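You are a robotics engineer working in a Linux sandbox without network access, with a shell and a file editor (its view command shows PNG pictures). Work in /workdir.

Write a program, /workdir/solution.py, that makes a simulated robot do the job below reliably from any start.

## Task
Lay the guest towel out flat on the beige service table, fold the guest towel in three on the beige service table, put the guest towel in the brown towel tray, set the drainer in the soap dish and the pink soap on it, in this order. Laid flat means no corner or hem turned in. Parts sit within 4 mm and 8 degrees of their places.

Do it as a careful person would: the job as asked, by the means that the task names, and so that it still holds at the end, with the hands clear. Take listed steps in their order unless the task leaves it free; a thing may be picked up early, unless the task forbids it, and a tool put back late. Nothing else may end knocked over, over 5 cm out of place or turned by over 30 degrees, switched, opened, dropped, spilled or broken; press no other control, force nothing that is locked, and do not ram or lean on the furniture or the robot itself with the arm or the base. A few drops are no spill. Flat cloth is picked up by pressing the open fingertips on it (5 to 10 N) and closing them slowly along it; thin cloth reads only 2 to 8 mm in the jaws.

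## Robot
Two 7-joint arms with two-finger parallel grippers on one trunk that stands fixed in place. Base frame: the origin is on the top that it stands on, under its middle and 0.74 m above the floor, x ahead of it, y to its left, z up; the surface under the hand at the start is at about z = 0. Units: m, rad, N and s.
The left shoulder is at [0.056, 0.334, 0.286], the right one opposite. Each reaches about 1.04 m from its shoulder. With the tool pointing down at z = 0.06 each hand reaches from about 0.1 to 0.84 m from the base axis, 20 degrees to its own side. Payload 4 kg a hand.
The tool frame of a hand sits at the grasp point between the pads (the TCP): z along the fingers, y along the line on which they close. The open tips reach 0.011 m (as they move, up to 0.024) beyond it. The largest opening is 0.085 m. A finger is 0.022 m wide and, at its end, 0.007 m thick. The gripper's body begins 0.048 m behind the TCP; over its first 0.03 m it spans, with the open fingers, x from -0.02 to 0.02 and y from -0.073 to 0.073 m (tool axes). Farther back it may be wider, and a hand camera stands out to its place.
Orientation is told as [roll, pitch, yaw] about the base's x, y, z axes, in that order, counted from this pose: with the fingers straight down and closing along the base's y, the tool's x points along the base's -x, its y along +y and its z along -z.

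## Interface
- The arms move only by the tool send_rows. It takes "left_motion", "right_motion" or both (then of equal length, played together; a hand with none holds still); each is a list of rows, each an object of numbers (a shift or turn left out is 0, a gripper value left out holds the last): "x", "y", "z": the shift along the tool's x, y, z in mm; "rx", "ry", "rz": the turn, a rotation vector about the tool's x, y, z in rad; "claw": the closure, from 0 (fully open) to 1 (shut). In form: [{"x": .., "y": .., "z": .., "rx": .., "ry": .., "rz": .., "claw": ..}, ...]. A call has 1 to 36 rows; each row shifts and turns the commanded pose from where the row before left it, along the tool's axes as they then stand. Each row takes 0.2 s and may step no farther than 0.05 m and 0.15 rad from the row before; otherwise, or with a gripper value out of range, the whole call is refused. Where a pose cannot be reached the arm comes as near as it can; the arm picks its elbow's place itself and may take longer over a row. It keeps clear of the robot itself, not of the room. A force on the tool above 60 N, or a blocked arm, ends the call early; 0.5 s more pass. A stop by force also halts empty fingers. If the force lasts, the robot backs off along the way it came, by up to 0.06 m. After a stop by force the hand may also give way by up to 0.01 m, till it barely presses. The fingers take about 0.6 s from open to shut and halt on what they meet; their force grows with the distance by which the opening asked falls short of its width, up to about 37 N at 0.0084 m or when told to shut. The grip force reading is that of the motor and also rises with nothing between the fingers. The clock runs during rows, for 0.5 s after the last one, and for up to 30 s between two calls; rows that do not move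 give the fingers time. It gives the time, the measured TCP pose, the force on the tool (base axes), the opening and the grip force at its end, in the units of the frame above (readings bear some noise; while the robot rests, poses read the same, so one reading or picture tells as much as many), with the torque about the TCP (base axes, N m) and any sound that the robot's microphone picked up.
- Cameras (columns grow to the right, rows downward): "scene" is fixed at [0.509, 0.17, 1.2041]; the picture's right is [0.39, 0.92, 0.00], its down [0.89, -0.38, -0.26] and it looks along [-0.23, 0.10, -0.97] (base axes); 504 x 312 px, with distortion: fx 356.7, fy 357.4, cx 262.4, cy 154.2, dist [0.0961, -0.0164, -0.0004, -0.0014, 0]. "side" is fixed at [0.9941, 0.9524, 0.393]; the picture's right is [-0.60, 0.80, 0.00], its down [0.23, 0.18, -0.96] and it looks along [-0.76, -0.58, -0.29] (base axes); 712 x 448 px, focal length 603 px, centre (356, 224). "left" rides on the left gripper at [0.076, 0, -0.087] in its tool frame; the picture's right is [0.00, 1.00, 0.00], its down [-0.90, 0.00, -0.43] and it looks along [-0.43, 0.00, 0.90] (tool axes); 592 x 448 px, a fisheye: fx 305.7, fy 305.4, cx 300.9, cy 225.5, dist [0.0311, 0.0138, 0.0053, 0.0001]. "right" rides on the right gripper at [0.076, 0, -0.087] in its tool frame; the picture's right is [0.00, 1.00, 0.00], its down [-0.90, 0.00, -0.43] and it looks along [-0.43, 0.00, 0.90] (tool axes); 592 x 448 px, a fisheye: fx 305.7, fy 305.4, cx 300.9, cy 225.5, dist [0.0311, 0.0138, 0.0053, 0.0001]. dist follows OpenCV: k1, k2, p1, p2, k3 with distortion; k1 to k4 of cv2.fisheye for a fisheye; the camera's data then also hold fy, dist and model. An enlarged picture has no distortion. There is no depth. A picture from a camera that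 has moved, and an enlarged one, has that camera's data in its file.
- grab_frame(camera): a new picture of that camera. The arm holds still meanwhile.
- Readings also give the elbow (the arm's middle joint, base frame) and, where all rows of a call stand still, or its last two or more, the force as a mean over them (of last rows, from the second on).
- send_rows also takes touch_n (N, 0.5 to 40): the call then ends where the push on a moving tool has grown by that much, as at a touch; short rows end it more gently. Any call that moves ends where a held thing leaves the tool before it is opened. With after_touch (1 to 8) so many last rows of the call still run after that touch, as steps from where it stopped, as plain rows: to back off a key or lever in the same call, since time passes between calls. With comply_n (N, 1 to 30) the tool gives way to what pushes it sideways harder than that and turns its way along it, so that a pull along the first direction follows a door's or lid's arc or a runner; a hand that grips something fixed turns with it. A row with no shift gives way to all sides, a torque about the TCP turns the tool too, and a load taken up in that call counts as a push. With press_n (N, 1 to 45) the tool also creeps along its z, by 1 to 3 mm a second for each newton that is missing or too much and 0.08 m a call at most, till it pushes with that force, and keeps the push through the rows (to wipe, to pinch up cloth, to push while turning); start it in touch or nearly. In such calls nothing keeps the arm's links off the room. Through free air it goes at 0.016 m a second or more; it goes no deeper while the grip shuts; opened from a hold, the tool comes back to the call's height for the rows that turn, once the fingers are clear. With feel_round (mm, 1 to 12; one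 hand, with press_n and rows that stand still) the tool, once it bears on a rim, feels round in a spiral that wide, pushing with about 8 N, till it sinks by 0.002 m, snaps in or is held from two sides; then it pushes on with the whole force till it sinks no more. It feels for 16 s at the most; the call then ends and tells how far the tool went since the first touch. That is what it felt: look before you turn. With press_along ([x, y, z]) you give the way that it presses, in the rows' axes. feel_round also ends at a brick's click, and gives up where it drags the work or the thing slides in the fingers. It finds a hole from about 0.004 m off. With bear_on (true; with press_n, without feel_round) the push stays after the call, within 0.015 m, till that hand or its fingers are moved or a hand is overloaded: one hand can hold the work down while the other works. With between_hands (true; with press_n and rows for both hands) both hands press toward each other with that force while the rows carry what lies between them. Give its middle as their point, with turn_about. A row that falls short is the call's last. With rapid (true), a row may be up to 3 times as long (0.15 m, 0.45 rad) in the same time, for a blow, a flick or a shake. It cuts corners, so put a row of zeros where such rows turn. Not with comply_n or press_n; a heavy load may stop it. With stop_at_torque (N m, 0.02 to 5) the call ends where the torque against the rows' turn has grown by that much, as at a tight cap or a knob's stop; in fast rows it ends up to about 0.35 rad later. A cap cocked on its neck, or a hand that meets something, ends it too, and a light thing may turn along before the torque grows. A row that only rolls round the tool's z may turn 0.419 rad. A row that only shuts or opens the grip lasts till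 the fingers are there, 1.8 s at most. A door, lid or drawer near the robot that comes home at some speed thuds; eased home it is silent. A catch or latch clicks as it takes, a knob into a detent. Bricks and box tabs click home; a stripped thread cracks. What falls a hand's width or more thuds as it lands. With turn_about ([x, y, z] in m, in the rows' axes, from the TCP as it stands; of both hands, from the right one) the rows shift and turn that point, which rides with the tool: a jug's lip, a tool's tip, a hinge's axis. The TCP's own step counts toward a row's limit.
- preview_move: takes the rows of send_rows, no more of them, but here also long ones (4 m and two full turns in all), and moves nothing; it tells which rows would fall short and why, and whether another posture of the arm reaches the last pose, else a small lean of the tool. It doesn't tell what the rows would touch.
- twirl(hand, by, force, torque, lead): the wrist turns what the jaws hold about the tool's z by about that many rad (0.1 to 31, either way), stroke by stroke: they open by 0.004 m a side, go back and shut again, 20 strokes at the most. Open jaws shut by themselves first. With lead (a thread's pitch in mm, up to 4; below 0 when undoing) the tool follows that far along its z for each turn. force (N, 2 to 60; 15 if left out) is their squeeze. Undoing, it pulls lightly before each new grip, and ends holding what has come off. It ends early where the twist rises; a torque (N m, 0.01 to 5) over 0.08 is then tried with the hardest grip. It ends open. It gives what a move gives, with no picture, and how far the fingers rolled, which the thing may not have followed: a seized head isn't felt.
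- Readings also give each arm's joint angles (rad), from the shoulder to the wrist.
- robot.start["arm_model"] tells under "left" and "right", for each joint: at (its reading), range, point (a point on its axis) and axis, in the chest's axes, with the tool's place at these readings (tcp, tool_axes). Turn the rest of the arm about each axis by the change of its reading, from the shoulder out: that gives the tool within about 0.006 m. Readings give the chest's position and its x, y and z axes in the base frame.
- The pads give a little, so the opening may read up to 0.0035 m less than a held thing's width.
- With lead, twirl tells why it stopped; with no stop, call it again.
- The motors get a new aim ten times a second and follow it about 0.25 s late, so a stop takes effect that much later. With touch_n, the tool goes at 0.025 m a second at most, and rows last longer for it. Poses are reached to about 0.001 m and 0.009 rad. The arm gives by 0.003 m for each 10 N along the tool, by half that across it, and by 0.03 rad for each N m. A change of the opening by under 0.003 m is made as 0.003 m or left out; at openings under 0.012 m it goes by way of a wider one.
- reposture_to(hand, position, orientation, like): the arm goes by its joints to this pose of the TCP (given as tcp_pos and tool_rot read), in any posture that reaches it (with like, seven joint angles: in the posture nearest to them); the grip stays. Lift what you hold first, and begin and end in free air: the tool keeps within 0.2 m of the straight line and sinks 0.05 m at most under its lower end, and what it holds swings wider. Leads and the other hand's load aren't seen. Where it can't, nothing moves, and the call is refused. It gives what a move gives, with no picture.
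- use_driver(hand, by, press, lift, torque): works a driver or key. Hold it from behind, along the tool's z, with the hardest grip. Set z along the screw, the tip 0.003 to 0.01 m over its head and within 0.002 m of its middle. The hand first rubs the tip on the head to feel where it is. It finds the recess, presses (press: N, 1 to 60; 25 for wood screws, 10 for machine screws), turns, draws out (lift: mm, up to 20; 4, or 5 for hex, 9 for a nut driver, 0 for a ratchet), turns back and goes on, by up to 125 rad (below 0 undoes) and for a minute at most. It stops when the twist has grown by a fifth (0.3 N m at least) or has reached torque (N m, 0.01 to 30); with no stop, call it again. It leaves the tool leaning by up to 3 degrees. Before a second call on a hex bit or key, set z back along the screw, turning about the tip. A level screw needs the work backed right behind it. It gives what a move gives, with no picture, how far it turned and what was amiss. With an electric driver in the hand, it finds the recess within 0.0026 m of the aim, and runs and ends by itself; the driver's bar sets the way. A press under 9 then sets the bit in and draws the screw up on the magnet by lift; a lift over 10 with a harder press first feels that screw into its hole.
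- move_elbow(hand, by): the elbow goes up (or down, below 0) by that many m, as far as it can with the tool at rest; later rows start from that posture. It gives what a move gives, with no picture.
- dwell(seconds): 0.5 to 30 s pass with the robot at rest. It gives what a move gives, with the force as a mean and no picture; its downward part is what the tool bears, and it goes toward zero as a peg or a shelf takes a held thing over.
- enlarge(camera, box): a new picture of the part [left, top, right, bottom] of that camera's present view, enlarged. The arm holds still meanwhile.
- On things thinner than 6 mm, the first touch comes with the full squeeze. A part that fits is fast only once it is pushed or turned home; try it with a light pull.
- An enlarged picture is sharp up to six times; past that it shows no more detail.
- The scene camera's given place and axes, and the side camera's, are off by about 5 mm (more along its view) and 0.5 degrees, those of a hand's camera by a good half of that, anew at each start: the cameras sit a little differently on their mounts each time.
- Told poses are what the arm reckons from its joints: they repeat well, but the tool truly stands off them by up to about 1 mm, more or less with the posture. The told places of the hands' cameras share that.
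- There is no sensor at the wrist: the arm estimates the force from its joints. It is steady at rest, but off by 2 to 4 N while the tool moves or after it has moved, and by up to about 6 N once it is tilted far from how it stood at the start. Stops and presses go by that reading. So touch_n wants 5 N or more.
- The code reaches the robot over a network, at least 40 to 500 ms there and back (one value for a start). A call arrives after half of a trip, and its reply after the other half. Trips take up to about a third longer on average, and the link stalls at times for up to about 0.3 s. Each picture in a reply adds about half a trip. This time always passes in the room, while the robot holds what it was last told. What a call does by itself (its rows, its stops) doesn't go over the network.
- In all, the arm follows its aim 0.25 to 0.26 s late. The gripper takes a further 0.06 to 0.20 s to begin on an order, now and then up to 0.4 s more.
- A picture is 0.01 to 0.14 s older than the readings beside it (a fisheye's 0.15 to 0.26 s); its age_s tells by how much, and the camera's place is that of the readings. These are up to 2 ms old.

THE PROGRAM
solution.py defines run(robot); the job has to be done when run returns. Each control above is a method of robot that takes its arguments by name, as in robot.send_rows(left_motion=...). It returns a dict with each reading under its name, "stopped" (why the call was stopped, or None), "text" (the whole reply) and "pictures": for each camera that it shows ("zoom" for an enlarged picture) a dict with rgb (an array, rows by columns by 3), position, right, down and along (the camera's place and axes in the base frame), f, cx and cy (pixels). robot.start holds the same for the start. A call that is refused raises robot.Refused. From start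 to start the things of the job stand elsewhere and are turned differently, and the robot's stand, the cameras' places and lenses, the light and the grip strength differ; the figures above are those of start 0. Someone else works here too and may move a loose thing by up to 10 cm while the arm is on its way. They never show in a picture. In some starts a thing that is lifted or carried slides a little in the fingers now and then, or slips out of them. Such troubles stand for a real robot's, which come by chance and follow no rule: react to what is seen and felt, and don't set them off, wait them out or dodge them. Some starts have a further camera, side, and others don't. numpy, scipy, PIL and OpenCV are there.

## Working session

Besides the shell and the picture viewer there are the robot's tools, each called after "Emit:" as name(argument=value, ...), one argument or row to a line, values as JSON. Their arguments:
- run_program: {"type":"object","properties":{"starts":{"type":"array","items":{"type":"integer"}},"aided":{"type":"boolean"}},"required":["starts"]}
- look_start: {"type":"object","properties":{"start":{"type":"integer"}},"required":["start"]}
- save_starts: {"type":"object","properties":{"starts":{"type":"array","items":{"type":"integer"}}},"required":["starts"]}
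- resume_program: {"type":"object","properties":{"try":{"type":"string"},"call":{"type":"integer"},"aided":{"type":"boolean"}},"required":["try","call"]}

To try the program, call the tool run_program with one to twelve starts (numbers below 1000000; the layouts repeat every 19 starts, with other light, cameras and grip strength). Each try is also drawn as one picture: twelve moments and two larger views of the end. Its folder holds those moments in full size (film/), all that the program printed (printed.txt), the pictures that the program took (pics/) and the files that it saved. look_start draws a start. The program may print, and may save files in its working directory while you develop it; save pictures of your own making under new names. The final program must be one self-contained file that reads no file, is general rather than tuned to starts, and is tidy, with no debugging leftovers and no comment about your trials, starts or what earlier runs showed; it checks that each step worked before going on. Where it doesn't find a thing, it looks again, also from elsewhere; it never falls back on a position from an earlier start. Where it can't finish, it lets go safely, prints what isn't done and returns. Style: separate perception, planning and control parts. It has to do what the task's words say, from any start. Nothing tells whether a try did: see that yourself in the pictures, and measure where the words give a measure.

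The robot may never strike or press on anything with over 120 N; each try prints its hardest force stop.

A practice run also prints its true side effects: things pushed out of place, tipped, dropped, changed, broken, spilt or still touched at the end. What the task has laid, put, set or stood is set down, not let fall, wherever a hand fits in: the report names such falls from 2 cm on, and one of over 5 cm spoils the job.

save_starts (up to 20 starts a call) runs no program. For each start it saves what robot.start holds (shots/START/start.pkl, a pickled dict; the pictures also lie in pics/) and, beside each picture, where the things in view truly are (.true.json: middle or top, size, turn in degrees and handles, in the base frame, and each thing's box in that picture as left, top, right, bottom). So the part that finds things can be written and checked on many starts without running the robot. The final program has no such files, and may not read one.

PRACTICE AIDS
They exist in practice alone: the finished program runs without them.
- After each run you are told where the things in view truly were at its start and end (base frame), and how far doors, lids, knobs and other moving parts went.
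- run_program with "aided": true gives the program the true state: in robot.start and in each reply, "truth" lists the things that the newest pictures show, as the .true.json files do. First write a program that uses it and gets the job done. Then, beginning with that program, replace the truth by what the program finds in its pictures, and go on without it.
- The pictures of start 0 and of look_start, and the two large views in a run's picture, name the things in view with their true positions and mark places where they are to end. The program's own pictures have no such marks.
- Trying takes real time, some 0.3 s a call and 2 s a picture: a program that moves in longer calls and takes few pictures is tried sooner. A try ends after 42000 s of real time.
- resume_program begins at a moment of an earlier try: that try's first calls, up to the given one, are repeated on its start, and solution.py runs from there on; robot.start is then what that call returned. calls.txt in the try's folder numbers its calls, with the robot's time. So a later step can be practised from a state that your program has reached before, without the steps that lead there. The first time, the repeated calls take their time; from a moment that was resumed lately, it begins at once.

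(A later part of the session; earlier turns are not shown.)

```bash
cd /workdir; cat dev/drop.py; cat dev/dbg.py; cat src/40_job*
```

```text
def state(tag):
    out = []
    for n in ('soap dish', 'soap drainer', 'guest soap'):
        t = TRUTH.get(n, {})
        tray = LAST['job'].planner.things['soap tray']
        if t: out.append(f"{n.split()[1]} {tray.local(np.array(t['centre'][:2]))*1e3} z {t['centre'][2]*1e3:.0f} yaw {t['yaw']}")
    log('ST', tag, f'[{CALLS[0]}]', ' | '.join(out))
@hook(SoapWork, '_slide_clear')
def _(old, self, name):
    state('before slide ' + name); old(self, name); self.hands.picture('scene'); state('after slide')
@hook(Hands, 'rub')
def _(old, self, hand, target):
    a = self.place(hand); old(self, hand, target); log('     rub', a, '->', self.place(hand), self.reading[hand+'_wrist_force'])
def stage_drop(job, name, base, distance, rng):
    S, hands = job.soap, job.hands
    hand = S.hand
    for _ in range(4):
        try:
            thing = job.lookout.inspect(hand, name)
            b = job.planner.things[base]
            plan = job.planner.transfer(hand, name, standing_at(job.planner.things, name, b.centre, b.angle))
            S._grip(name, plan)
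            carry = altered(plan['carry'][hand], gap=0.0)
            way = unit(carry[0, XY] - carry[1, XY])
            at = altered(carry[1], way * distance + normal(way) * rng.uniform(-0.008, 0.008), turn=rng.uniform(-0.12, 0.12))
            hands.move({hand: [carry[0], at]}, step=0.02)
            hands.set_gap([hand], OPEN)
            hands.move({hand: altered(hands.aim[hand], z=HOVER)})
            break
        except Setback as e:
            log('staging trouble', e); job.let_go()
    job.let_go()
    hands.picture('scene'); state(f'DROPPED {name} at {distance*1e3:.0f}')
def run(robot):
    job = Job(robot); job.persist(job.survey, 3)
    rng = np.random.default_rng(START + SEED)
    S, things = job.soap, job.planner.things
    tray = things['soap tray']
    S.hand = hand = min(HANDS, key=lambda hand: norm(BASES[hand] - tray.centre))
    for name in SMALL: job.lookout.inspect(hand, name)
    homes = dict(things)
    for round_ in range(ROUNDS):
        stage_drop(job, 'drainer', 'dish', rng.uniform(0.008, 0.08), rng)
        n = [0]
        def step():
            n[0] += 1; S.step(); return S.drainer_is_in
        ok = job.persist(step, 8); job.lookout.inspect(hand, 'drainer'); state(f'RESULT drainer ok {ok} steps {n[0]}')
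        if not ok: break
        stage_drop(job, 'soap', 'drainer', rng.uniform(0.027, 0.05), rng)
        n = [0]
        def step():
            n[0] += 1; return S.step()
        ok = job.persist(step, 8); state(f'RESULT soap ok {ok} steps {n[0]}')
        if not ok or round_ == ROUNDS - 1: break
        for name in ('soap', 'drainer'):
            def back():
                job.lookout.inspect(hand, name); return S._transfer(name, homes[name], exactly=False)
            job.persist(back, 4)
        S.drainer_is_in = False
    job.let_go()
SEED, ROUNDS = 200, 2


import os, time, json, pickle, traceback
np.set_printoptions(precision=3, suppress=True, linewidth=170)
T0 = time.time()
START = int(os.getcwd().split('start')[-1]) if 'start' in os.getcwd() else -1
TRUTH = {}
CALLS = [0]
LAST = {'C': np.zeros((4, 3))}
def log(*a):
    with open('log.txt', 'a') as f: print(*a, file=f)
def keep(*a):
    with open('data.pkl', 'ab') as f: pickle.dump(a, f)
def note_truth(reply):
    T = reply.get('truth') or []
    for t in (T['things'] if isinstance(T, dict) else T): TRUTH[t['name']] = t
def hook(cls, name):
    def deco(f):
        old = getattr(cls, name)
        setattr(cls, name, lambda self, *a, **k: f(old, self, *a, **k))
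    return deco
@hook(Hands, '_call')
def _(old, self, name, **kw):
    reply = old(self, name, **kw); CALLS[0] += 1; note_truth(reply); return reply
@hook(Job, '__init__')
def _(old, self, robot):
    note_truth(robot.start); old(self, robot); LAST['job'] = self
def true_boxes():
    out = {}
    for n, t in TRUTH.items():
        if n=='laundry tub': out['tub']=Box(np.array(t['centre'][:2]),math.radians(t['yaw']-90),0.26,0.135,0.065)
        if n=='towel tray': out['towel tray']=Box(np.array(t['top'][:2]),math.radians(t['yaw']-90),0.35,0.23,0.022)
        if n=='soap tray': out['soap tray']=Box(np.array(t['centre'][:2]),math.radians(t['yaw']),0.26,0.14,0.012)
        for a,b in (('soap dish','dish'),('soap drainer','drainer'),('guest soap','soap')):
            if n==a: out[b]=Box(np.array(t['centre'][:2]),math.radians(t['yaw']),*SIZES[b][:2],t.get('foot_top_z',[0,0.004+SIZES[b][2]])[1])
    return out
def err(box, name):
    t = true_boxes().get(name)
    if t is None or box is None: return None
    return f"err mm {(box.centre-t.centre)*1e3} deg {math.degrees(nearest_turn(box.angle-t.angle,0)):.1f} top {(box.top-t.top)*1e3:.1f}"
def top_picture(view, centre, half=0.3, res=0.0015):
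    n = int(2*half/res); X, Y = np.meshgrid(centre[0]+half-res*np.arange(n), centre[1]+half-res*np.arange(n), indexing='ij')
    im = view.sample(view.rgb, np.stack([X, Y, 0*X+0.005], -1))[..., ::-1].astype(np.uint8).copy()
    return im, lambda p: (int(round((centre[1]+half-p[1])/res)), int(round((centre[0]+half-p[0])/res)))
def save_top():
    cv2.imwrite(f"top_{LAST['n']:02d}.jpg", LAST['im'])
_find_box0 = find_box
def find_box(view, name, shape, reach):
    box, match = _find_box0(view, name, shape, reach)
    log(f"   find [{CALLS[0]}] {name}{' EDGE' if shape.on_edge else ''} h {view.place[2]:.2f} match {match:.2f}", box.centre, err(box, name)); keep('find', CALLS[0], name, (shape.centre, shape.angle, shape.top), reach, dict(TRUTH))
    return box, match
@hook(Lookout, 'locate')
def _(old, self, name):
    b = old(self, name); log(f"LOCATE [{CALLS[0]}] {name}", b.centre, err(b, name)); return b
@hook(Lookout, 'inspect')
def _(old, self, hand, name):
    b = old(self, hand, name); log(f"INSPECT [{CALLS[0]}] t={self.hands.reading['t']} {name}", err(b, name), self.camera_errors); return b
@hook(Lookout, 'see_towel')
def _(old, self, *a):
    o = old(self, *a); t = TRUTH.get('guest towel', {}); C = np.array(t.get('own_corners', np.zeros((4,3)))); LAST['C'] = C; W = LAST['job'].towel
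    log(f"[{CALLS[0]}] t={self.hands.reading['t']} wall={time.time()-T0:.0f} folds {W.folds} area {o.area:.4f} box {o.box.length:.3f}x{o.box.width:.3f}", 'open', t.get('lies_open'), 'top', t.get('top_z'), 'sides', norm(C-np.roll(C,-1,0)), 'cz', C[:,2], 'FLAT' if o.is_flat() else '', {k: round(float(self.things[k].distance(o.points).min()), 3) for k in STANDING} if o.is_flat() else '')
    LAST['im'], LAST['px'] = top_picture(o.view, o.box.centre); LAST['n'] = LAST.get('n', -1)+1
    for k, c in enumerate(C):
        if t: cv2.circle(LAST['im'], LAST['px'](c), 3, (0,0,255), -1); cv2.putText(LAST['im'], str(k), LAST['px'](c+[0.005,-0.005,0]), 0, 0.45, (0,0,255), 1)
    cv2.putText(LAST['im'], f"s{START} #{CALLS[0]} f{W.folds} {t.get('lies_open','')} {o.box.length:.3f}x{o.box.width:.3f}", (4,16), 0, 0.55, (0,0,0), 2)
    keep('see', CALLS[0], LAST['n'], t, W.last_held, o.points, W.folds, W.inward)
    if not W.folds:
        for tip in o.tips():
            cv2.putText(LAST['im'], f"{tip.crispness:.1f}"[1:], LAST['px'](tip.place-0.02*tip.inward+[-0.006,0.01]), 0, 0.5, (255,0,0), 2)
    save_top(); return o
@hook(TowelWork, '_is_neat')
def _(old, self, towel):
    r = old(self, towel); box = towel.rectangle(self.inward); flap = towel.flap_length(self.inward, 4.0 if self.stowings else 3.0)
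    log(f"     NEAT {r} folds {self.folds} L {box.length:.3f} W {box.width:.3f} dev {np.abs(box.distance(towel.points)).max():.3f} flap {flap} leeway {self.leeway} tray {self.things['towel tray'].distance(towel.points).max():.3f}")
    return r
@hook(TowelWork, '_take_hold')
def _(old, self, towel, plan):
    grips = [Grip(p[0, XY], p[0, YAW], gap=p[0, GAP]) for p in plan['touch'].values()]
    for x in grips: cv2.line(LAST['im'], LAST['px'](x.spot-x.gap/2*normal(heading(x.along))), LAST['px'](x.spot+x.gap/2*normal(heading(x.along))), (255,0,255) if 'pull' in plan else (0,255,255), 2)
    save_top(); log('     take', 'corner dist', [norm(LAST['C'][:, :2]-x.spot).min().round(3).item() for x in grips], {h[0]: (p[0,:6], plan['carry'][h][-1,:6]) for h, p in plan['touch'].items()})
    plan = old(self, towel, plan)
    log('     lifted', [(self.hands.opening(h), self.hands.reading[h+'_grasp_force']) for h in plan['touch']]); return plan
for _name in ('_fold', '_spread', '_stow', '_bring_within_reach'):
    @hook(TowelWork, _name)
    def _(old, self, *a, _name=_name):
        log('  >', _name, f'[{CALLS[0]}]'); return old(self, *a)
@hook(SoapWork, '_transfer')
def _(old, self, name, place, **k):
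    log('  > transfer', name, k, f'[{CALLS[0]}]'); return old(self, name, place, **k)
@hook(SoapWork, '_grip')
def _(old, self, name, plan):
    h = self.hand; log('     grip plan', plan['touch'][h][0], 'put', plan['put'][h][0]); old(self, name, plan)
    log('     gripped', self.hands.opening(h), self.hands.reading[h+'_grasp_force'], (self.hands.place(h)-plan['touch'][h][0,:3])*1e3)
@hook(Hands, 'lower')
def _(old, self, hand, target):
    r = old(self, hand, target); log(f'     lower [{CALLS[0]}] {hand} {r:.4f}', self.reading['stopped'], self.reading[hand+'_wrist_force']); return r
@hook(Hands, 'pinch')
def _(old, self, hands, *a, **k):
    z = [round(float(self.place(h)[Z]),4) for h in hands]; t = self.reading['t']; old(self, hands, *a, **k)
    log(f'     pinch [{CALLS[0]}] touch z', *z, 'dt', round(self.reading['t']-t,1), [(float(self.place(h)[Z].round(4)), self.opening(h), self.reading[h+'_grasp_force']) for h in hands])
@hook(Hands, 'feel')
def _(old, self, ends, *a, **k):
    d = norm(self.place('left')-self.place('right')); r = old(self, ends, *a, **k)
    if min(np.atleast_2d(p)[-1][Z] for p in ends.values()) > 0.1:
        log(f'     pull [{CALLS[0]}] {d:.3f} ->', norm(self.place('left')-self.place('right')).round(3), self.reading['stopped'], [(self.opening(h), self.reading[h+'_wrist_force']) for h in HANDS])
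    return r
@hook(Hands, '_send')
def _(old, self, rows, **k):
    op = {h: (self.opening(h), self.reading[h+'_grasp_force']) for h in rows if self.aim[h][GAP] == 0 and rows[h][-1][GAP] > 0}
    if op: log(f'     release [{CALLS[0]}]', op)
    r = old(self, rows, **k); miss = max(norm(p[-1][:3]-self.place(h)) for h, p in rows.items())
    if not k and (r['stopped'] or miss > 0.012): log(f'     !! [{CALLS[0]}] miss {miss:.3f}', r['stopped'], {h: (p[-1], self.opening(h), self.reading[h+'_wrist_force']) for h, p in rows.items()}, r['text'][:700].replace('\n', ' | '))
    return r
@hook(Hands, 'tighten')
def _(old, self, hands):
    c = CALLS[0]; t = self.reading['t']; old(self, hands)
    if CALLS[0] > c: log('     tighten calls', CALLS[0]-c, 'dt', round(self.reading['t']-t,1), [(self.opening(h), self.reading[h+'_grasp_force']) for h in hands])
@hook(Job, 'let_go')
def _(old, self):
    log(f'LETGO [{CALLS[0]}]', traceback.format_exc().strip().split('\n')[-1], {h: self.hands.opening(h) for h in HANDS}); old(self)
    B = true_boxes()
    if all(k in B for k in SMALL): log('  STATE', {a: ((B[a].centre-B[b].centre)*1e3, round(math.degrees(nearest_turn(B[a].angle-B[b].angle,0)),1), B[a].top) for a, b in (('drainer','dish'),('soap','drainer'))}, 'wall', round(time.time()-T0), 'cpu', round(time.process_time()))
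@hook(Lookout, 'follow_tub')
def _(old, self):
    c = CALLS[0]; before = self.things['tub']; old(self)
    log(f'TUB [{CALLS[0]}] calls {CALLS[0]-c}', 'kept' if self.things['tub'] is before else 'new', err(self.things['tub'], 'tub'))


# ======================================================================================
# The job: looking about
# ======================================================================================

class Lookout:
    """Takes the cameras to where they see well, and keeps the places of the things up to date."""

    def __init__(self, hands, planner):
        self.hands, self.planner, self.things = hands, planner, planner.things
        self.camera_errors = {}

    def view(self, camera):
        return View(self.hands.picture(camera), self.camera_errors.get(camera, np.zeros(2)))

    def _look(self, plan):
        if plan is None:
            raise Setback("found no place to look from")
        self.hands.move(plan["approach"])
        return self.view(*plan["camera"])

    def look_over(self, box, margin):
        return self._look(self.planner.look(ring(box.corners(margin), 0.04)))

    def find(self, view, name, near, reach, strictness=1.0):
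        """The thing's box within reach of a place in this view, or None. After a fall the soap may be on edge."""
        if name == "tub":
            heap = Outline.find(view, HEAP_IN_TUB)
            return heap and standing_at(self.things, name, heap.box.centre, heap.box.angle)
        shapes = [standing_at(self.things, name, near, 0.0, on_edge) for on_edge in {False, name == "soap"}]
        box, match = max((find_box(view, name, shape, reach) for shape in shapes),
                         key=lambda found: found[1] - 0.1 * found[0].on_edge)
        if match <= strictness * LEAST_MATCH[name]:
            return None
        return standing_at(self.things, name, box.centre, box.angle, box.on_edge)

    def confirm(self, hand, name):
        """Check that a small thing is still where it was measured."""
        box, match = find_box(self.view(hand), name, self.things[name], 0.02)
        if match <= LEAST_MATCH[name] or not sits_on(box, self.things[name], 0.009, 0.15):
            raise Setback(f"the {name} is not where it was seen")

    def _guesses(self, name):
        """Where a large thing may be: where it was, where the scene camera shows it, or anywhere in reach."""
        if name in self.things:
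            yield self.things[name]
        for x, y in itertools.product((0.45, 0.15), (0.55, 0.2, -0.2, -0.55)):
            shown = self.find(self.view("scene"), name, np.array([0.35, 0.0]), 0.65, strictness=0.7)
            if shown is not None:
                yield shown
            yield Box(np.array([x, y]), 0.0, 0.3, 0.3)

    def locate(self, name):
        """Find a large thing with a hand's camera."""
        for box in self._guesses(name):
            for _ in range(3):
                view = self.look_over(box, 0.04)
                box = self.find(view, name, box.centre, 0.25)
                if box is None:
                    break
                if view.shows(at_height(ring(box.corners(0.01)), box.top)).mean() > 0.9:
                    self.things[name] = box
                    return box
        raise Setback(f"the {name} is not in sight")

    def follow_tub(self):
        """Measure the emptied tub anew, since the towel can drag it along. Where it is hidden, it stays as it was."""
        tub = self.things["tub"]
        for margin in (0.04, 0.12):
            box, match = find_empty_tub(self.look_over(tub, margin), tub, 0.11)
            if match > LEAST_MATCH["tub"]:
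                self.things["tub"] = replace(tub, centre=box.centre, angle=box.angle)
                return
< truncated lines 264-337 >
...:
                self._bring_within_reach(towel)
        else:
            homeward = nearest_turn(towel.box.angle, bearing(-towel.centre))
            if not (self._lies_flat(towel) and (self._fold(towel, homeward) or self._fold(towel, homeward + math.pi))):
                self._spread(towel)
        return False

    def _start_over(self):
        self.folds, self.stowings, self.areas, self.last_held = 0, 0, [], np.zeros((0, 2))

    def _no_way(self, what):
        """The setback for a missing plan: try once more from the rest posture, then lay the towel out anew."""
        if self.stuck:
            self._start_over()
        self.stuck = not self.stuck
        return Setback("found no way to " + what)

    def _lies_flat(self, towel):
        if not towel.is_flat():
            return False
        clear = min(self.things[name].distance(towel.points).min() for name in STANDING) > -0.003 * self.overlaps
        self.overlaps += not clear
        return clear

    def _is_neat(self, towel):
        """Whether the folded towel is a rectangle of the right size whose hem has not curled back."""
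        box = towel.rectangle(self.inward)
        flaws = [(box.length - TOWEL_LENGTH * (3 - self.folds) / 3) / 0.024, (box.width - TOWEL_WIDTH - 0.012) / 0.024,
                 np.abs(box.distance(towel.points)).max() / 0.022]
        if np.abs(flaws).max() > self.leeway:
            return False
        flap = towel.flap_length(self.inward, contrast=4.0 if self.stowings else 3.0)
        whole_flap = TOWEL_LENGTH - box.length if self.folds == 1 else box.length
        return flap is None or whole_flap - flap < 0.038 * self.leeway

    def _take_hold(self, towel, plan):
        """Look closely at each grip, pinch and lift. Returns the plan to go on with."""
        hands, holders = self.hands, list(plan["touch"])
        hands.move(plan["approach"])
        shifts = {hand: towel.shift_to(self.lookout.view(hand), plan["touch"][hand][0, XY]) for hand in holders}
        if all(shift is not None for shift in shifts.values()):
            plan = shifted_plan(plan, shifts)
        elif norm(towel.centre - self.doubted) > 0.01:
            self.doubted = towel.centre
            raise Setback("the towel is not where it was seen")
        hands.move(plan["descend"])
        if any(hands.lower(hand, altered(plan["touch"][hand][0], z=-0.002)) > 0.037 for hand in holders):
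            raise Setback("a finger landed on something hard")
        hands.pinch(holders)
        hands.tighten(holders)
        hands.move(plan["lift"])
        if not all(map(hands.holds, holders)):
            raise Setback("a pinch came up empty")
        self.region, self.stuck = towel.box, False
        return plan

    def _set_down(self, plan):
        """Carry the towel to its place and let go. Tells whether every grip held till then."""
        self.hands.move(plan["carry"])
        holders = [hand for hand in plan["carry"] if self.hands.holds(hand)]
        self.last_held = np.array([self.hands.place(hand)[XY] for hand in holders]).reshape(-1, 2)
        self.hands.move({hand: poses[0] for hand, poses in plan["release"].items()})
        self.hands.move({hand: poses[1:] for hand, poses in plan["release"].items()})
        return len(holders) == len(plan["carry"])

    def _drag_out(self, hold, plan):
        """Lay the hanging towel down, and note where it should then be."""
        last_rows = np.mean([poses[-2:, XY] for poses in plan["carry"].values()], 0)
        way = unit(last_rows[1] - last_rows[0])
        self.region = Box(last_rows[1] + way * (GATHERED - hold.hang) / 2, bearing(way),
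                          hold.hang + GATHERED, 2 * hold.footprint[0, 1])
        self._set_down(plan)

    def _holds_for(self, towel):
        """Ways to lift a towel that is not flat yet, the most promising first."""
        yield from bunch_holds(towel, self.things["tub"].centre, self.things["tub"].angle)
        if len(self.areas) >= 4 and max(self.areas[-3:]) < 1.05 * max(self.areas[:-3]):
            self.areas = []
        else:
            yield from pair_holds(towel, self.last_held)[:14]
        yield from tip_holds(towel, self.last_held)
        yield from bunch_holds(towel, towel.centre, towel.box.angle)

    def _pull_taut(self, hold, plan):
        """Part the hands till the towel is taut; the distance tells how it hangs."""
        hands = self.hands
        if all(map(hands.holds, HANDS)):
            hands.feel(plan["pull"], force=7.0)
        holders = [hand for hand in HANDS if hands.holds(hand)]
        if not holders:
            raise Slip("the towel slipped out of the fingers")
        taut = norm(hands.place("left") - hands.place("right")) - 0.006
        if len(holders) == 2:
            spans = np.minimum(taut, (taut, hold.span, SPANS[0]))
            choices = [Hold((), span, hang_for(span), neat=True) for span in spans]
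        else:
            choices = [replace(ONE_HANDED, hang=hang) for hang in (ONE_HANDED.hang, 0.35, 0.25)]
        for hold in choices:
            plan = self.planner.lay_held(holders, hold)
            if plan is not None:
                if len(holders) == 1:
                    hands.move(plan["approach"])
                hands.move(plan["hoist"])
                return hold, plan
        raise Setback("found no way to lay the towel down")

    def _spread(self, towel):
        self.areas.append(towel.area)
        for hold in self._holds_for(towel):
            plan = self.planner.lay(hold, self.planner.spreading_places(hold))
            if plan is not None:
                self.hands.move(self._take_hold(towel, plan)["hoist"])
                if hold.slack or not all(map(self.hands.holds, plan["hoist"])):
                    hold, plan = self._pull_taut(hold, plan)
                self._drag_out(hold, plan)
                return
        raise Setback("found no way to take hold of the towel")

    def _fold(self, towel, inward):
        """Fold over the end from which an angle points into the towel; False if the hands can't."""
        grips, box = edge_grips(*towel.end_corners(inward)), towel.rectangle(inward)
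        reach = box.length + 0.002 if self.folds else 2 * TOWEL_LENGTH / 3 - 0.022
        plan = self.planner.fold(grips, reach, self.folds + 1)
        if plan is None:
            return False
        held = self._set_down(self._take_hold(towel, plan))
        self.folds, self.inward = (self.folds + 1) * held, box.angle
        length = TOWEL_LENGTH * (3 - self.folds) / 3
        self.region = replace(box, centre=box.world(((box.length - length) / 2, 0.0)), length=length + 0.04)
        return True

    def _bring_within_reach(self, towel):
        """Lay the half folded towel down where its other end can be folded."""
        hold = fold_edge_hold(towel, self.inward)
        plan = self.planner.lay(hold, self.planner.folding_places(hold))
        if plan is None:
            raise self._no_way("make the second fold")
        self.hands.move(self._take_hold(towel, plan)["hoist"])
        self._drag_out(hold, plan)
        self.inward = self.region.angle + math.pi

    def _stow(self, towel):
        for turn in (math.pi / 2, -math.pi / 2):
            hold = parcel_hold(towel, self.inward + turn)
            plan = self.planner.lay(hold, self.planner.tray_places(), TRAY_FLOOR)
            if plan is not None:
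                plan = self._take_hold(towel, plan)
                self.stowings += 1
                self.hands.move(plan["hoist"])
                self._drag_out(hold, plan)
                self.inward = self.region.angle + math.pi - turn
                return
        raise self._no_way("carry the towel to the tray")


# ======================================================================================
# The job: the drainer and the soap
# ======================================================================================

class SoapWork:
    """Each step measures the parts and sets the next one in its place."""

    def __init__(self, hands, planner, lookout):
        self.hands, self.planner, self.lookout, self.things = hands, planner, lookout, planner.things
        self.hand, self.drainer_is_in = None, False

    def step(self):
        """True once the drainer is in the dish with the soap square on it."""
        if self.hand is None:
            tray = self.lookout.locate("soap tray")
            hand = min(HANDS, key=lambda hand: norm(BASES[hand] - tray.centre))
            for name in SMALL:
                self.lookout.inspect(hand, name)
            self.hand = hand
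        drainer = self.lookout.inspect(self.hand, "drainer")
        self.drainer_is_in &= sits_on(drainer, self.things["dish"], 0.008, 0.12)
        name = "soap" if self.drainer_is_in else "drainer"
        thing = self.lookout.inspect(self.hand, name) if self.drainer_is_in else drainer
        if thing.on_edge or self._may_lean(name):
            self._transfer(name, self.planner.free_place(name), exactly=False)
        elif not self.drainer_is_in:
            self.drainer_is_in = self._transfer(name, self.lookout.inspect(self.hand, "dish"))
        elif sits_on(thing, drainer, 0.002, 0.07):
            return True
        else:
            self._transfer(name, drainer)
        return False

    def _may_lean(self, name):
        """Whether a thing reaches over the dish and is not borne by the drainer, so that it may stand askew."""
        thing = self.things[name]
        borne = name == "soap" and self.things["drainer"].distance(thing.centre) < -0.008
        return not borne and self.things["dish"].distance(ring(thing.corners(), 0.01)).min() < 0

    def _slide_clear(self, name):
        """Draw a thing that the fingers can't get round to where they can."""
        hands, plan = self.hands, self.planner.slide(self.hand, name)
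        if plan is None:
            raise Setback(f"found no way to take the {name}")
        hands.move(plan["approach"])
        hands.move(plan["descend"])
        if not hands.feel(plan["touch"]):
            raise Setback(f"the {name} is not where it was seen")
        hands.rub(self.hand, plan["slide"][self.hand][0])
        hands.move(plan["release"])

    def _grip(self, name, plan):
        hands, hand = self.hands, self.hand
        hands.move(plan["approach"])
        hands.move(plan["over"])
        self.lookout.confirm(hand, name)
        hands.move(plan["descend"])
        hands.feel(plan["touch"])
        if hands.place(hand)[Z] > plan["touch"][hand][0, Z] + 0.004:
            raise Setback(f"a finger touched something beside the {name}")
        hands.set_gap([hand], 0.0)
        if abs(hands.opening(hand) - plan["grip"][hand][0, GAP]) > 0.008:
            raise Setback(f"the fingers did not get the {name}")

    def _transfer(self, name, place, exactly=True):
        """Set a thing down at a box's place; False if it had to be slid clear first.

        If it comes to stand too high or too low, it is taken back.
        """
        hands, hand = self.hands, self.hand
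        goal = standing_at(self.things, name, place.centre, place.angle)
        plan = self.planner.transfer(hand, name, goal)
        if plan is None:
            self._slide_clear(name)
            return False
        self._grip(name, plan)
        grip, carry, put = (altered(plan[part][hand], gap=0.0) for part in ("grip", "carry", "put"))
        hands.move({hand: carry}, step=0.02)
        height = hands.lower(hand, put[0])
        if exactly and not -0.003 < height < 0.0075:
            hands.move({hand: [carry[1], carry[0], altered(grip[0], rise=CARRY_ROOM)]}, step=0.02)
            raise Setback(f"the {name} did not come to stand in its place")
        hands.set_gap([hand], plan["release"][hand][0, GAP])
        hands.move({hand: plan["release"][hand][1]})
        self.things[name] = goal
        return True


# ======================================================================================
# The job as a whole
# ======================================================================================

class Job:
    def __init__(self, robot):
        self.hands = Hands(robot)
        self.planner = Planner(self.hands, things={})
        self.lookout = Lookout(self.hands, self.planner)
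        self.towel = TowelWork(self.hands, self.planner, self.lookout)
        self.soap = SoapWork(self.hands, self.planner, self.lookout)

    def survey(self):
        self.take_rest_posture()
        for name in STANDING:
            self.lookout.locate(name)
        return True

    def take_rest_posture(self):
        for hand in HANDS[::-1]:
            self.hands.reposture(hand, rest_pose(hand), self.planner.rest_joints[hand])

    def let_go(self):
        """Set down what is held, open the hands and bring them to rest, as far as each can be done."""
        hands = self.hands

        def lower():
            holders = [hand for hand in HANDS if hands.holds(hand)]
            high = {h: air_pose(h, p[XY], HOVER, p[YAW], 0.0)
                    for h, p in hands.aim.items() if h in holders and p[Z] > HOVER}
            if high:
                hands.move(high)
            for hand in holders:
                hands.feel({hand: altered(hands.aim[hand], z=0.008)})

        def open_fingers():
            hands.move({h: altered(p, gap=p[GAP] or np.clip(hands.opening(h) + 0.012, CORNER_GAP, OPEN))
                        for h, p in hands.aim.items()})

        def rise():
            hands.move({h: altered(p, z=max(p[Z], HOVER + 0.03)) for h, p in hands.aim.items()})

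        def retreat():
            plan = self.planner.retreat()
            if plan is not None:
                hands.move(plan["approach"])

        for part in (lower, open_fingers, rise, retreat, self.take_rest_posture):
            with contextlib.suppress(Setback):
                part()

    def persist(self, step, tries):
        """Repeat a step till it finds its work done; after any trouble, let go and begin anew."""
        for _ in range(tries):
            if self.hands.knocks > 3:
                print("The hands keep knocking into something; giving up.")
                break
            try:
                if step():
                    return True
            except Exception as trouble:
                print("Trying again:", trouble)
                self.let_go()
        return False

    def undone(self, towel_done, soap_done):
        tasks = ["lay the towel out flat", "fold it in three", "put it in the tray", "set the drainer in the dish",
                 "set the soap on the drainer"]
        return tasks[3 + self.soap.drainer_is_in + soap_done if towel_done else self.towel.folds:]


def run(robot):
    job = Job(robot)
    towel_done = job.persist(job.survey, 3) and job.persist(job.towel.step, 60)
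    soap_done = towel_done and job.persist(job.soap.step, 20)
    job.let_go()
    undone = job.undone(towel_done, soap_done)
    print("Not done: " + "; ".join(undone) if undone else "The job is done.")
```

```bash
cd /workdir; sed -n 66,145p src/40_job.py; cat src/11_things.py
```

```text
    def follow_tub(self):
        """Measure the emptied tub anew, since the towel can drag it along. Where it is hidden, it stays as it was."""
        tub = self.things["tub"]
        for margin in (0.04, 0.12):
            box, match = find_empty_tub(self.look_over(tub, margin), tub, 0.11)
            if match > LEAST_MATCH["tub"]:
                self.things["tub"] = replace(tub, centre=box.centre, angle=box.angle)
                return

    def see_towel(self, region, z):
        """The towel's whole outline, from a look at the region or at wherever it shows."""
        for attempt in range(4):
            outline = Outline.find(self.look_over(region, 0.03 + 0.03 * attempt), z)
            if outline is not None and outline.seen.all():
                return outline
            outline = outline or Outline.find(self.view("scene"), z)
            region = outline.box if outline else region
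        raise Setback("the towel is not in sight")

    def _calibrate(self, hand, name):
        """Learn how the hand's camera sits from two opposite looks at a small thing."""
        box, views, boxes = self.things[name], [], []
        for turn in (math.pi / 2, -math.pi / 2):
            views.append(self._look(self.planner.close_look(hand, box, easy_yaw(hand, box.centre) + turn)))
            boxes.append(self.find(views[-1], name, box.centre, 0.03))
        if all(boxes) and norm(boxes[0].centre - boxes[1].centre) < 0.02:
            self.camera_errors[hand] = camera_error(views, boxes)

    def inspect(self, hand, name):
        """Measure a small thing from close above; where it is gone, look for it from farther off."""
        box = self.things.get(name)
        for attempt in range(6):
            if box is None:
                tray = self.things["soap tray"]
                box = self.find(self.look_over(tray, 0.04 + 0.025 * attempt), name, tray.centre, 0.12 + 0.04 * attempt)
                continue
            guess = self.things[name] = box
            yaw = nearest_turn(box.angle, easy_yaw(hand, box.centre))
            box = self.find(self._look(self.planner.close_look(hand, box, yaw)), name, box.centre, 0.12)
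            if box is not None and hand not in self.camera_errors:
                self.things[name] = box
                self._calibrate(hand, name)
            elif box is not None and norm(box.centre - guess.centre) < 0.015 and abs(box.top - guess.top) < 0.003:
                self.things[name] = box
                return box
        raise Setback(f"the {name} is not in sight")


# ======================================================================================
# The job: the towel
# ======================================================================================

class TowelWork:
    """Each step looks at the towel and does the next thing that it needs."""

    def __init__(self, hands, planner, lookout):
        self.hands, self.lookout, self.things = hands, lookout, planner.things
        self.planner = ClothPlanner(planner)
        self.region = None
        self.last_held, self.areas = np.zeros((0, 2)), []
        self.folds, self.inward, self.stowings = 0, 0.0, 0
        self.leeway, self.overlaps, self.doubted, self.stuck = 1.0, 0, np.full(2, np.inf), False

    def step(self):
        """True once the towel lies folded in the tray."""
        if self.region and self.folds < 2:
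            self.lookout.follow_tub()
        towel = self.lookout.see_towel(self.region or self.lookout.locate("tub"),
                                       PARCEL_IN_TRAY if self.stowings else CLOTH_THICKNESS)
        self.region = self.region and towel.box
        if self.folds == 2:
            self.inward = nearest_turn(towel.box.angle + math.pi / 2, self.inward)
        if self.folds and not self._is_neat(towel):
            print("The fold is untidy; laying the towel out again.")
            self.leeway += 0.2
            self._start_over()
        if self.folds == 2:
            if self.lookout.locate("towel tray").distance(towel.points).max() < 0.005 * (self.stowings - 1):
                return True


# ======================================================================================
# Perception: the rigid things
# ======================================================================================

# Hue and least strength of each colour, in the plane of log red and log blue over green,
# counted from the colour of the table top.
COLOURS = {"wood": (-1.08, 0.14), "pink": (0.25, 0.08), "brown": (-0.15, 0.04), "blue": (2.3, 0.09),
           "teal": (3.0, 0.15)}
WHITE_HUE = 2.15
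ROUNDING = {"soap": 0.004}
LEAST_MATCH = {"tub": 0.56, "towel tray": 0.45, "soap tray": 0.4, "dish": 0.52, "drainer": 0.42, "soap": 0.45}


def ramp(value, low, high):
    return np.clip((value - low) / (high - low), 0, 1)


def square(size):
    return np.ones((size, size), np.uint8)


def chroma(logs):
    return logs[..., [0, 2]] - logs[..., [1]]


def evidence(logs, name):
    """For each pixel, from 1 where it looks like the thing to -1 where like its ground; 0 can't tell."""
    red = logs[..., 0]
    unclipped = red < red.max() - 0.03
    tint = chroma(logs) - np.median(chroma(logs)[unclipped & (red >= np.median(red[unclipped]))], 0)
    glare = ramp(red, red.max() - 0.2, red.max() - 0.1)

    def like(colour):
        hue, least = COLOURS[colour]
        return ramp(tint @ heading(hue) - 0.8 * np.abs(tint @ normal(heading(hue))), least / 2, 1.5 * least)

    blue, wood, pink = like("blue") * (1 - glare), like("wood"), like("pink")
    near_pink = cv2.dilate(cv2.erode(pink, square(3)), square(81))
    chance = {"towel tray": np.maximum(like("brown"), 0.5 * like("teal")),
              "soap tray": blue,
              "dish": (1 - blue) * (1 - 0.6 * wood),
              "drainer": np.maximum(wood, 0.5 * pink),
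              "soap": np.maximum(pink, (0.5 + 0.25 * near_pink) * glare * (1 - wood))}[name]
    return ((2 * chance - 1) * (logs.max(-1) > np.median(red) - 1.6)).astype(np.float32)


def rough_place(view, signs, shape, reach, band):
    """The shape, moved within reach so that the bands inside and outside its border match best."""
    cell = band / 3
    half = math.ceil(norm(shape.corners(band)[0] - shape.centre) / cell)
    patch = cell * np.moveaxis(np.mgrid[-half:half + 1, -half:half + 1], 0, -1)
    count = half + math.ceil(reach / cell)
    cells = at_height(shape.centre + cell * np.moveaxis(np.mgrid[-count:count + 1, -count:count + 1], 0, -1), shape.top)
    plan = view.sample(signs, cells) * view.shows(cells)
    matches = []
    for angle in np.linspace(0, math.pi, math.ceil(3.5 * shape.length / band), endpoint=False):
        distance = replace(shape, centre=np.zeros(2), angle=angle).distance(patch)
        inner, outer = (distance < 0) & (distance > -band), (distance > 0) & (distance < band)
        scores = cv2.matchTemplate(plan, (inner / inner.sum() - outer / outer.sum()).astype(np.float32), cv2.TM_CCORR)
        row, column = np.unravel_index(scores.argmax(), scores.shape)
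        matches.append((replace(shape, centre=cells[row + half, column + half, XY], angle=angle), scores.max()))
    return max(matches, key=lambda match: match[1])[0]


def border_steps(view, image, box, name, blur):
    """How much each of the image's channels falls across the box's silhouette, all along it."""
    corners, offsets, rounding = box.corners(), np.linspace(-2.2, 2.2, 10), ROUNDING.get(name, 0.0)
    sides = np.roll(corners, -1, 0) - corners
    outward = -normal(unit(sides))
    facing = ((view.place[XY] - corners) * outward).sum(-1) > 0
    z = np.where(facing, box.bottom + rounding, box.top - rounding)
    along = corners + np.linspace(0.1, 0.9, 25)[:, None, None] * sides
    points = at_height(along + blur * offsets[:, None, None, None] * outward, z).reshape(len(offsets), -1, 3)
    weights = -offsets * np.exp(-offsets ** 2 / 2)
    steps = np.tensordot(2 * weights / np.abs(weights).sum(), np.atleast_3d(view.sample(image, points)), 1)
    return steps * view.shows(points).all(0)[:, None]


def best_nearby(box, rate, step):
    """The box, shifted, turned and scaled a little so that it rates best.

    The scale takes up the error of the camera's told place along its view.
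    """
    def nudged(steps):
        turn, growth = 2 * step * steps[2:] / box.length
        scale = 1 + 0.06 * math.tanh(growth / 0.06)
        return replace(box, centre=box.centre + step * steps[:2], angle=box.angle + turn,
                       length=scale * box.length, width=scale * box.width)

    options = {"initial_simplex": np.vstack([np.zeros(4), np.eye(4)]), "xatol": 0.02}
    best = optimize.minimize(lambda steps: -rate(nudged(steps)), np.zeros(4), method="Nelder-Mead", options=options)
    return nudged(best.x)


def find_box(view, name, shape, reach):
    """The thing's box within reach of where the shape stands, and from 0 to 1 how well it matches."""
    logs = np.log(cv2.GaussianBlur(view.rgb, (0, 0), 0.8) + 6)
    signs, colours = evidence(logs, name), np.ascontiguousarray(chroma(logs))
    box = rough_place(view, signs, shape, reach, shape.width / 8)
    wide, fine = box.width / 14, max(0.0015, 1.5 * norm(view.place - at_height(box.centre, box.top)) / view.focal[0])

    def match(box):
        return border_steps(view, signs, box, name, wide).mean() / 2

    box = best_nearby(box, match, wide)
    box = best_nearby(box, lambda box: np.tanh(norm(border_steps(view, colours, box, name, fine)) / 0.5).mean(), fine)
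    return box, match(box)


def find_empty_tub(view, tub, reach):
    """Like find_box, by the step from the tub's white to the table's beige. Shade warms both alike."""
    logs = np.log(view.rgb + 6)
    white = (chroma(logs) @ heading(WHITE_HUE) - 0.07 * logs[..., 1]).astype(np.float32)
    signs = np.tanh((cv2.GaussianBlur(white, (0, 0), 1.0) - cv2.GaussianBlur(white, (0, 0), 4.0)) / 0.004)
    shapes = [replace(tub, length=scale * tub.length, width=scale * tub.width) for scale in (0.955, 0.985, 1.015)]

    def match(box):
        return border_steps(view, signs, box, "tub", 0.0027).mean() / 2

    boxes = [best_nearby(rough_place(view, signs, shape, reach, 0.008), match, 0.004) for shape in shapes]
    return max(((box, match(box)) for box in boxes), key=lambda rated: rated[1])


def standing_at(things, name, centre, angle, on_edge=False):
    """A thing's box at a place, as high as it stands on what is there."""
    floors = {"soap tray": TRAY_FLOOR, "towel tray": TRAY_FLOOR} if name in SMALL else {}
    if name in SMALL[1:] and "dish" in things:
        floors["dish"] = things["dish"].top - DISH_DEPTH
    if name == "soap" and "drainer" in things:
        floors["drainer"] = things["drainer"].top
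    floor = max((z for below, z in floors.items() if things[below].distance(centre) < 0), default=0.0)
    length, width, height = SIZES[name]
    if on_edge:
        width, height = height, width
    return Box(centre, angle, length, width, floor + height, floor)


def sits_on(box, base, shift, turn):
    return norm(box.centre - base.centre) < shift and abs(nearest_turn(box.angle - base.angle, 0.0)) < turn
```

```bash
cd /workdir; sed -n 235,362p src/24_planner.py; cat src/00_head.py
```

```text
class ClothPlanner:
    """The plans that lay out, fold and carry the towel."""

    def __init__(self, planner):
        self.planner, self.things = planner, planner.things
        self._layout = self._flat = None

    def table(self):
        return Table([self.things[name] for name in STANDING])

    def _pinching(self, pinches, pile=0.025):
        """The stages that bring the hands down on the cloth and lift it a little."""
        hovers = {hand: altered(pinch, z=HOVER + pile - 0.025, gap=OPEN) for hand, pinch in pinches.items()}
        return {
            "approach": self.planner.approach(hovers),
            "descend": stage(**{h: [altered(p, z=pile + 0.04), altered(p, z=pile)] for h, p in pinches.items()}),
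            "touch": stage(**{h: [p] for h, p in pinches.items()}),
            "shut": stage(**{h: [altered(p, gap=0.03), altered(p, gap=0.0)] for h, p in pinches.items()}),
            "lift": stage(**{h: [altered(p, z=pile + 0.02, gap=0.0)] for h, p in pinches.items()}),
        }

    def _folds(self, spots, inward, reach, height, tilts, leans):
        """For a batch of hems, the ways to carry their gripped spots over; the variants of a hem lie together."""
        hem, tilt, lean, *flips = variants(len(inward), len(tilts), len(leans), 2, 2)
        way, tilt = heading(inward[hem]), np.array(tilts)[tilt]
        lean = np.array(leans)[lean, None] * normal(way)
        for hands in itertools.permutations(HANDS):
            pinches, carries = {}, {}
            for hand, spot, flipped in zip(hands, spots, flips):
                pinch = pinches[hand] = grip_pose(hand, spot[hem], inward[hem] + math.pi / 2, CORNER_GAP, flipped, lean)
                carries[hand] = [
                    low_pose(hand, spot[hem] + way * (reach - 2 * GATHERED) * (1 - math.cos(math.pi * share)) / 2,
                             height * share + FOLD_ARCH * math.sin(math.pi * share), pinch[:, YAW], 0.0,
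                             lean - share * tilt[:, None] * way) for share in (0.15, 0.3, 0.5, 0.7, 0.85, 1.0)]
            stages = {**self._pinching(pinches), "lift": stage(**{hand: path[:1] for hand, path in carries.items()}),
                      "carry": stage(**carries), "release": release_stage(carries, FOLD_GAP, FOLD_SWEEP * way)}
            yield stages, 16 * (max(tilts) - tilt) ** 2 + 2.5 * norm(lean)

    def fold(self, grips, reach, layers):
        """Carry a hem that far over the towel. The hands tilt so that it slides off them without curling."""
        inward = np.array([grips[0].along + grips[0].side * math.pi / 2])
        height = FOLD_HEIGHT + (layers - 1) * CLOTH_THICKNESS
        options = []
        for insets in itertools.product(FURTHER_IN, repeat=2):
            spots = [(grip.spot + inset * heading(grip.along))[None] for grip, inset in zip(grips, insets)]
            options += [(stages, extra + 150 * sum(insets))
                        for stages, extra in self._folds(spots, inward, reach, height, FOLD_TILTS, SIDE_LEANS)]
        return self.planner.choose(options)

    def _folding_costs(self, centres, inward, length):
        """How awkward it is to fold one end of a towel of this length that lies at these places."""
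        spots = [centres + turned(np.array([CORNER_DEPTH - length / 2, side * SPANS[0] / 2]), inward)
                 for side in (1, -1)]
        costs, reach = [], 2 * TOWEL_LENGTH / 3
        for stages, extra in self._folds(spots, inward, reach, FOLD_HEIGHT, FOLD_TILTS[1:2], SIDE_LEANS[:3]):
            stages["approach"] = {hand: path[:, 1:] for hand, path in stages["approach"].items()}
            costs.append(self.planner.rate(stages, len(extra), from_rest=True) + extra)
        return np.minimum(np.min(costs, 0).reshape(len(inward), -1).min(1), 6.0)

    def flat_places(self):
        """Middles and angles at which the towel can lie flat and be folded, with a cost."""
        layout = np.vstack([self.things[name].corners() for name in STANDING])
        if self._layout is None or norm(layout - self._layout).max() > 0.02:
            shape = Box(np.zeros(2), 0.0, TOWEL_LENGTH, TOWEL_WIDTH).corners()
            centres, angles = self.table().places(shape, np.arange(24) * math.pi / 24, 10, 120, 0.03)
            costs = self._folding_costs(np.vstack([centres, centres]), np.r_[angles, angles + math.pi], TOWEL_LENGTH)
            self._layout, self._flat = layout, (centres, angles, costs.reshape(2, -1).mean(0))
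        return self._flat

    def _roomiest(self, hold, ends, angles, costs, wanted=0.03):
        """The best of some places. A place is where the hands end, the way they drag and a cost."""
        costs = 0.5 * costs + wanted / 0.03 * crowding(self.table().least_room(hold.footprint, ends, angles), wanted)
        keep = np.argsort(costs)[:40]
        return ends[keep], angles[keep], costs[keep]

    def spreading_places(self, hold):
        """Places for a towel that may come out flat if it is held by a hem, else any with room."""
        side = np.abs(SPANS - hold.span).argmin()
        if side == 2 or abs(SPANS[side] - hold.span) > 0.04:
            ends, angles = self.table().places(hold.footprint, np.arange(24) * math.pi / 12, 4, 64, 0.08)
            return self._roomiest(hold, ends, angles, 0.0, 0.08)
        centres, angles, costs = (np.concatenate([part, part]) for part in self.flat_places())
        angles += side * math.pi / 2 + np.repeat((0, math.pi), len(angles) // 2)
        return self._roomiest(hold, centres + (hold.hang - GATHERED) / 2 * heading(angles), angles, costs)

    def folding_places(self, hold):
        """Places for a half folded towel, held by its fold, at which its other end can be folded."""
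        length = hold.hang + GATHERED
        shape = Box(np.zeros(2), 0.0, length, TOWEL_WIDTH).corners()
        centres, angles = self.table().places(shape, np.arange(24) * math.pi / 12, 12, 240, 0.03)
        ends = centres + (length / 2 - GATHERED) * heading(angles)
        return self._roomiest(hold, ends, angles, 2 * self._folding_costs(centres, angles, length))

    def tray_places(self):
        tray = self.things["towel tray"]
        angles = tray.angle + np.array([0.0, math.pi])
        return tray.centre + (TOWEL_WIDTH / 2 - PARCEL_DEPTH - 0.01) * heading(angles), angles, np.zeros(2)

    def lay(self, hold, places, floor=0.0):
        """Pinch the towel, lift it till it hangs free, and drag it out at one of the places."""
        grips = hold.grips
        place, other_way, *flips = variants(len(places[0]), 2, *[2] * len(grips))
        ends, drags, costs = (part[place] for part in places)
        lines = [bearing(b.spot - a.spot) for a, b in zip(grips, grips[::-1])] if hold.span else [grips[0].along]
        twists = [nearest_turn(line - grip.along, 0.0, 2 * math.pi) for line, grip in zip(lines, grips)]
        turn = turn_across(drags, lines[0], other_way)
        overturned = sum(grip.side * np.sin(drags - line - turn) > 0 for line, grip in zip(lines, grips))
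        costs = costs + overturned * (10.0 if hold.neat else 0.15 * hold.slack)
        options = []
        for hands in itertools.permutations(HANDS, len(grips)):
            pinches = {hand: grip_pose(hand, grip.spot, grip.along, grip.gap, flipped,
                                       grip.tilt * normal(heading(grip.along)))
                       for hand, grip, flipped in zip(hands, grips, flips)}
            stages = {**self._pinching(pinches, hold.pile),
                      **laying_stages(pinches, twists, hold, ends, drags, turn, floor)}
            options.append((stages, np.where(costs < 10, costs, np.inf)))
        return self.planner.choose(options)

    def lay_held(self, holders, hold):
        """Drag out the towel that these hands already hold up."""
        aim, places = self.planner.hands.aim, self.spreading_places(hold)
        place, other_way = variants(len(places[0]), 2)
        ends, drags, costs = (part[place] for part in places)
        line = bearing(aim["left"][XY] - aim["right"][XY]) if hold.span else aim[holders[0]][YAW]
        turn = turn_across(drags, line, other_way)
        held = {hand: aim[hand] for hand in holders}
        stages = laying_stages(held, (0.0, 0.0), hold, ends, drags, turn, shares=(0.25, 0.5, 0.75, 1.0))
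        return self.planner.choose([({"approach": self.planner.approach(held), **stages}, costs + 0.2 * np.abs(turn))])
"""Lay out, fold and stow the guest towel, then stack the drainer and the soap in the dish.

Parts: geometry, perception (pictures to places), planning (places to hand paths),
control (hand paths to robot calls) and the job, which runs and checks the steps.
Units are m, rad and N, in the base frame.
"""
import contextlib
import itertools
import math
from dataclasses import dataclass, replace

import cv2
import numpy as np
from scipy import ndimage, optimize
from scipy.spatial import ConvexHull, cKDTree
from scipy.spatial.transform import Rotation

HANDS = ("left", "right")
BASES = {"left": np.array([0.06, 0.33]), "right": np.array([0.06, -0.33])}
OPEN = 0.085

# Length, width and height of the things.
TOWEL_LENGTH, TOWEL_WIDTH = 0.45, 0.27
SIZES = {
    "tub": (0.26, 0.135, 0.065),
    "towel tray": (0.35, 0.23, 0.022),
    "soap tray": (0.26, 0.14, 0.012),
    "dish": (0.11, 0.07, 0.016),
    "drainer": (0.097, 0.057, 0.02),
    "soap": (0.066, 0.042, 0.022),
}
STANDING, SMALL = ("tub", "towel tray", "soap tray"), ("dish", "drainer", "soap")
TRAY_FLOOR, DISH_DEPTH, WALL = 0.004, 0.011, 0.004


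class Setback(Exception):
    """A step did not go as planned; the job looks again and tries anew."""


# ======================================================================================
# Geometry
# ======================================================================================

# A hand's pose is a vector: the place of its shut fingertips, yaw, lean and the gap between the
# pads. The lean is the level direction in which the fingers point, scaled by their tilt.
XY, Z, YAW, LEAN, GAP = slice(0, 2), 2, 3, slice(4, 6), 6
FINGERS_DOWN = np.diag([-1.0, 1.0, -1.0])
TCP_TO_TIP = 0.0245


def heading(angle):
    return np.stack([np.cos(angle), np.sin(angle)], -1)


def bearing(vector):
    return np.arctan2(vector[..., 1], vector[..., 0])


def norm(vector):
    return np.linalg.norm(vector, axis=-1)


def unit(vector):
    return vector / np.maximum(norm(vector), 1e-9)[..., None]


def normal(vector):
    return np.stack([-vector[..., 1], vector[..., 0]], -1)


def turned(vector, angle):
    angle = np.asarray(angle)[..., None]
    return np.cos(angle) * vector + np.sin(angle) * normal(vector)


def cross(a, b):
    return a[..., 0] * b[..., 1] - a[..., 1] * b[..., 0]


def nearest_turn(angle, reference, period=math.pi):
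    """The angle, shifted by whole periods to lie nearest to the reference."""
    return angle + period * np.round((reference - angle) / period)


def at_height(xy, z):
    xy = np.asarray(xy, float)
    return np.stack(np.broadcast_arrays(xy[..., 0], xy[..., 1], z), -1)


def turn_matrices(rotation_vectors):
    flat = Rotation.from_rotvec(np.reshape(rotation_vectors, (-1, 3))).as_matrix()
    return flat.reshape(np.shape(rotation_vectors)[:-1] + (3, 3))


def pose(xy, z, yaw, gap, lean=(0.0, 0.0)):
    xy, lean = np.asarray(xy, float), np.asarray(lean, float)
    parts = xy[..., 0], xy[..., 1], z, yaw, lean[..., 0], lean[..., 1], gap
    return np.stack(np.broadcast_arrays(*parts), -1).astype(float)


def altered(poses, shift=(0.0, 0.0), rise=0.0, turn=0.0, z=None, gap=None):
    """A copy of the poses, shifted and turned, or with another height or gap."""
    return pose(poses[..., XY] + shift, poses[..., Z] + rise if z is None else z,
                poses[..., YAW] + turn, poses[..., GAP] if gap is None else gap, poses[..., LEAN])


def tool_axes(poses):
    """The tool's x, y and z axes, as columns."""
    lean = turn_matrices(at_height(-normal(poses[..., LEAN]), 0.0))
    return lean @ turn_matrices(poses[..., YAW, None] * [0, 0, 1]) @ FINGERS_DOWN


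def tip_rise(gap):
    """How far the fingertips draw back as they swing open on their links."""
    return 0.0569 - np.sqrt(0.05715 ** 2 - (gap / 2 - 0.0053) ** 2)


@dataclass(frozen=True)
class Box:
    """An upright box; its length lies along the angle."""
    centre: np.ndarray
    angle: float
    length: float
    width: float
    top: float = 0.0
    bottom: float = 0.0

    @property
    def on_edge(self):
        return self.top - self.bottom > self.width

    def world(self, local):
        along = heading(self.angle)
        return self.centre + np.asarray(local) @ np.array([along, normal(along)])

    def local(self, xy):
        along = heading(self.angle)
        return (np.asarray(xy)[..., :2] - self.centre) @ np.array([along, normal(along)]).T

    def corners(self, margin=0.0):
        half = np.array([self.length, self.width]) / 2 + margin
        return self.world(half * [(1, 1), (-1, 1), (-1, -1), (1, -1)])

    def distance(self, xy):
        """Level distance from the outline, below zero inside."""
        out = np.abs(self.local(xy)) - (self.length / 2, self.width / 2)
        return norm(np.maximum(out, 0)) + np.minimum(out.max(-1), 0)


def rim_walls(box, margin=0.0):
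    """The four walls of an open box, grown outwards and upwards by a margin."""
    thickness = WALL + margin
    corners = box.corners(margin - thickness / 2)
    return [Box((a + b) / 2, bearing(b - a), norm(b - a) + thickness, thickness, box.top + margin)
            for a, b in zip(corners, np.roll(corners, -1, 0))]


def ring(corners, step=0.02):
    """Points all along the sides of a polygon."""
    corners = np.asarray(corners, float)
    sides = zip(corners, np.roll(corners, -1, 0))
    return np.vstack([np.linspace(a, b, max(1, math.ceil(norm(b - a) / step)), endpoint=False)
                      for a, b in sides])
```

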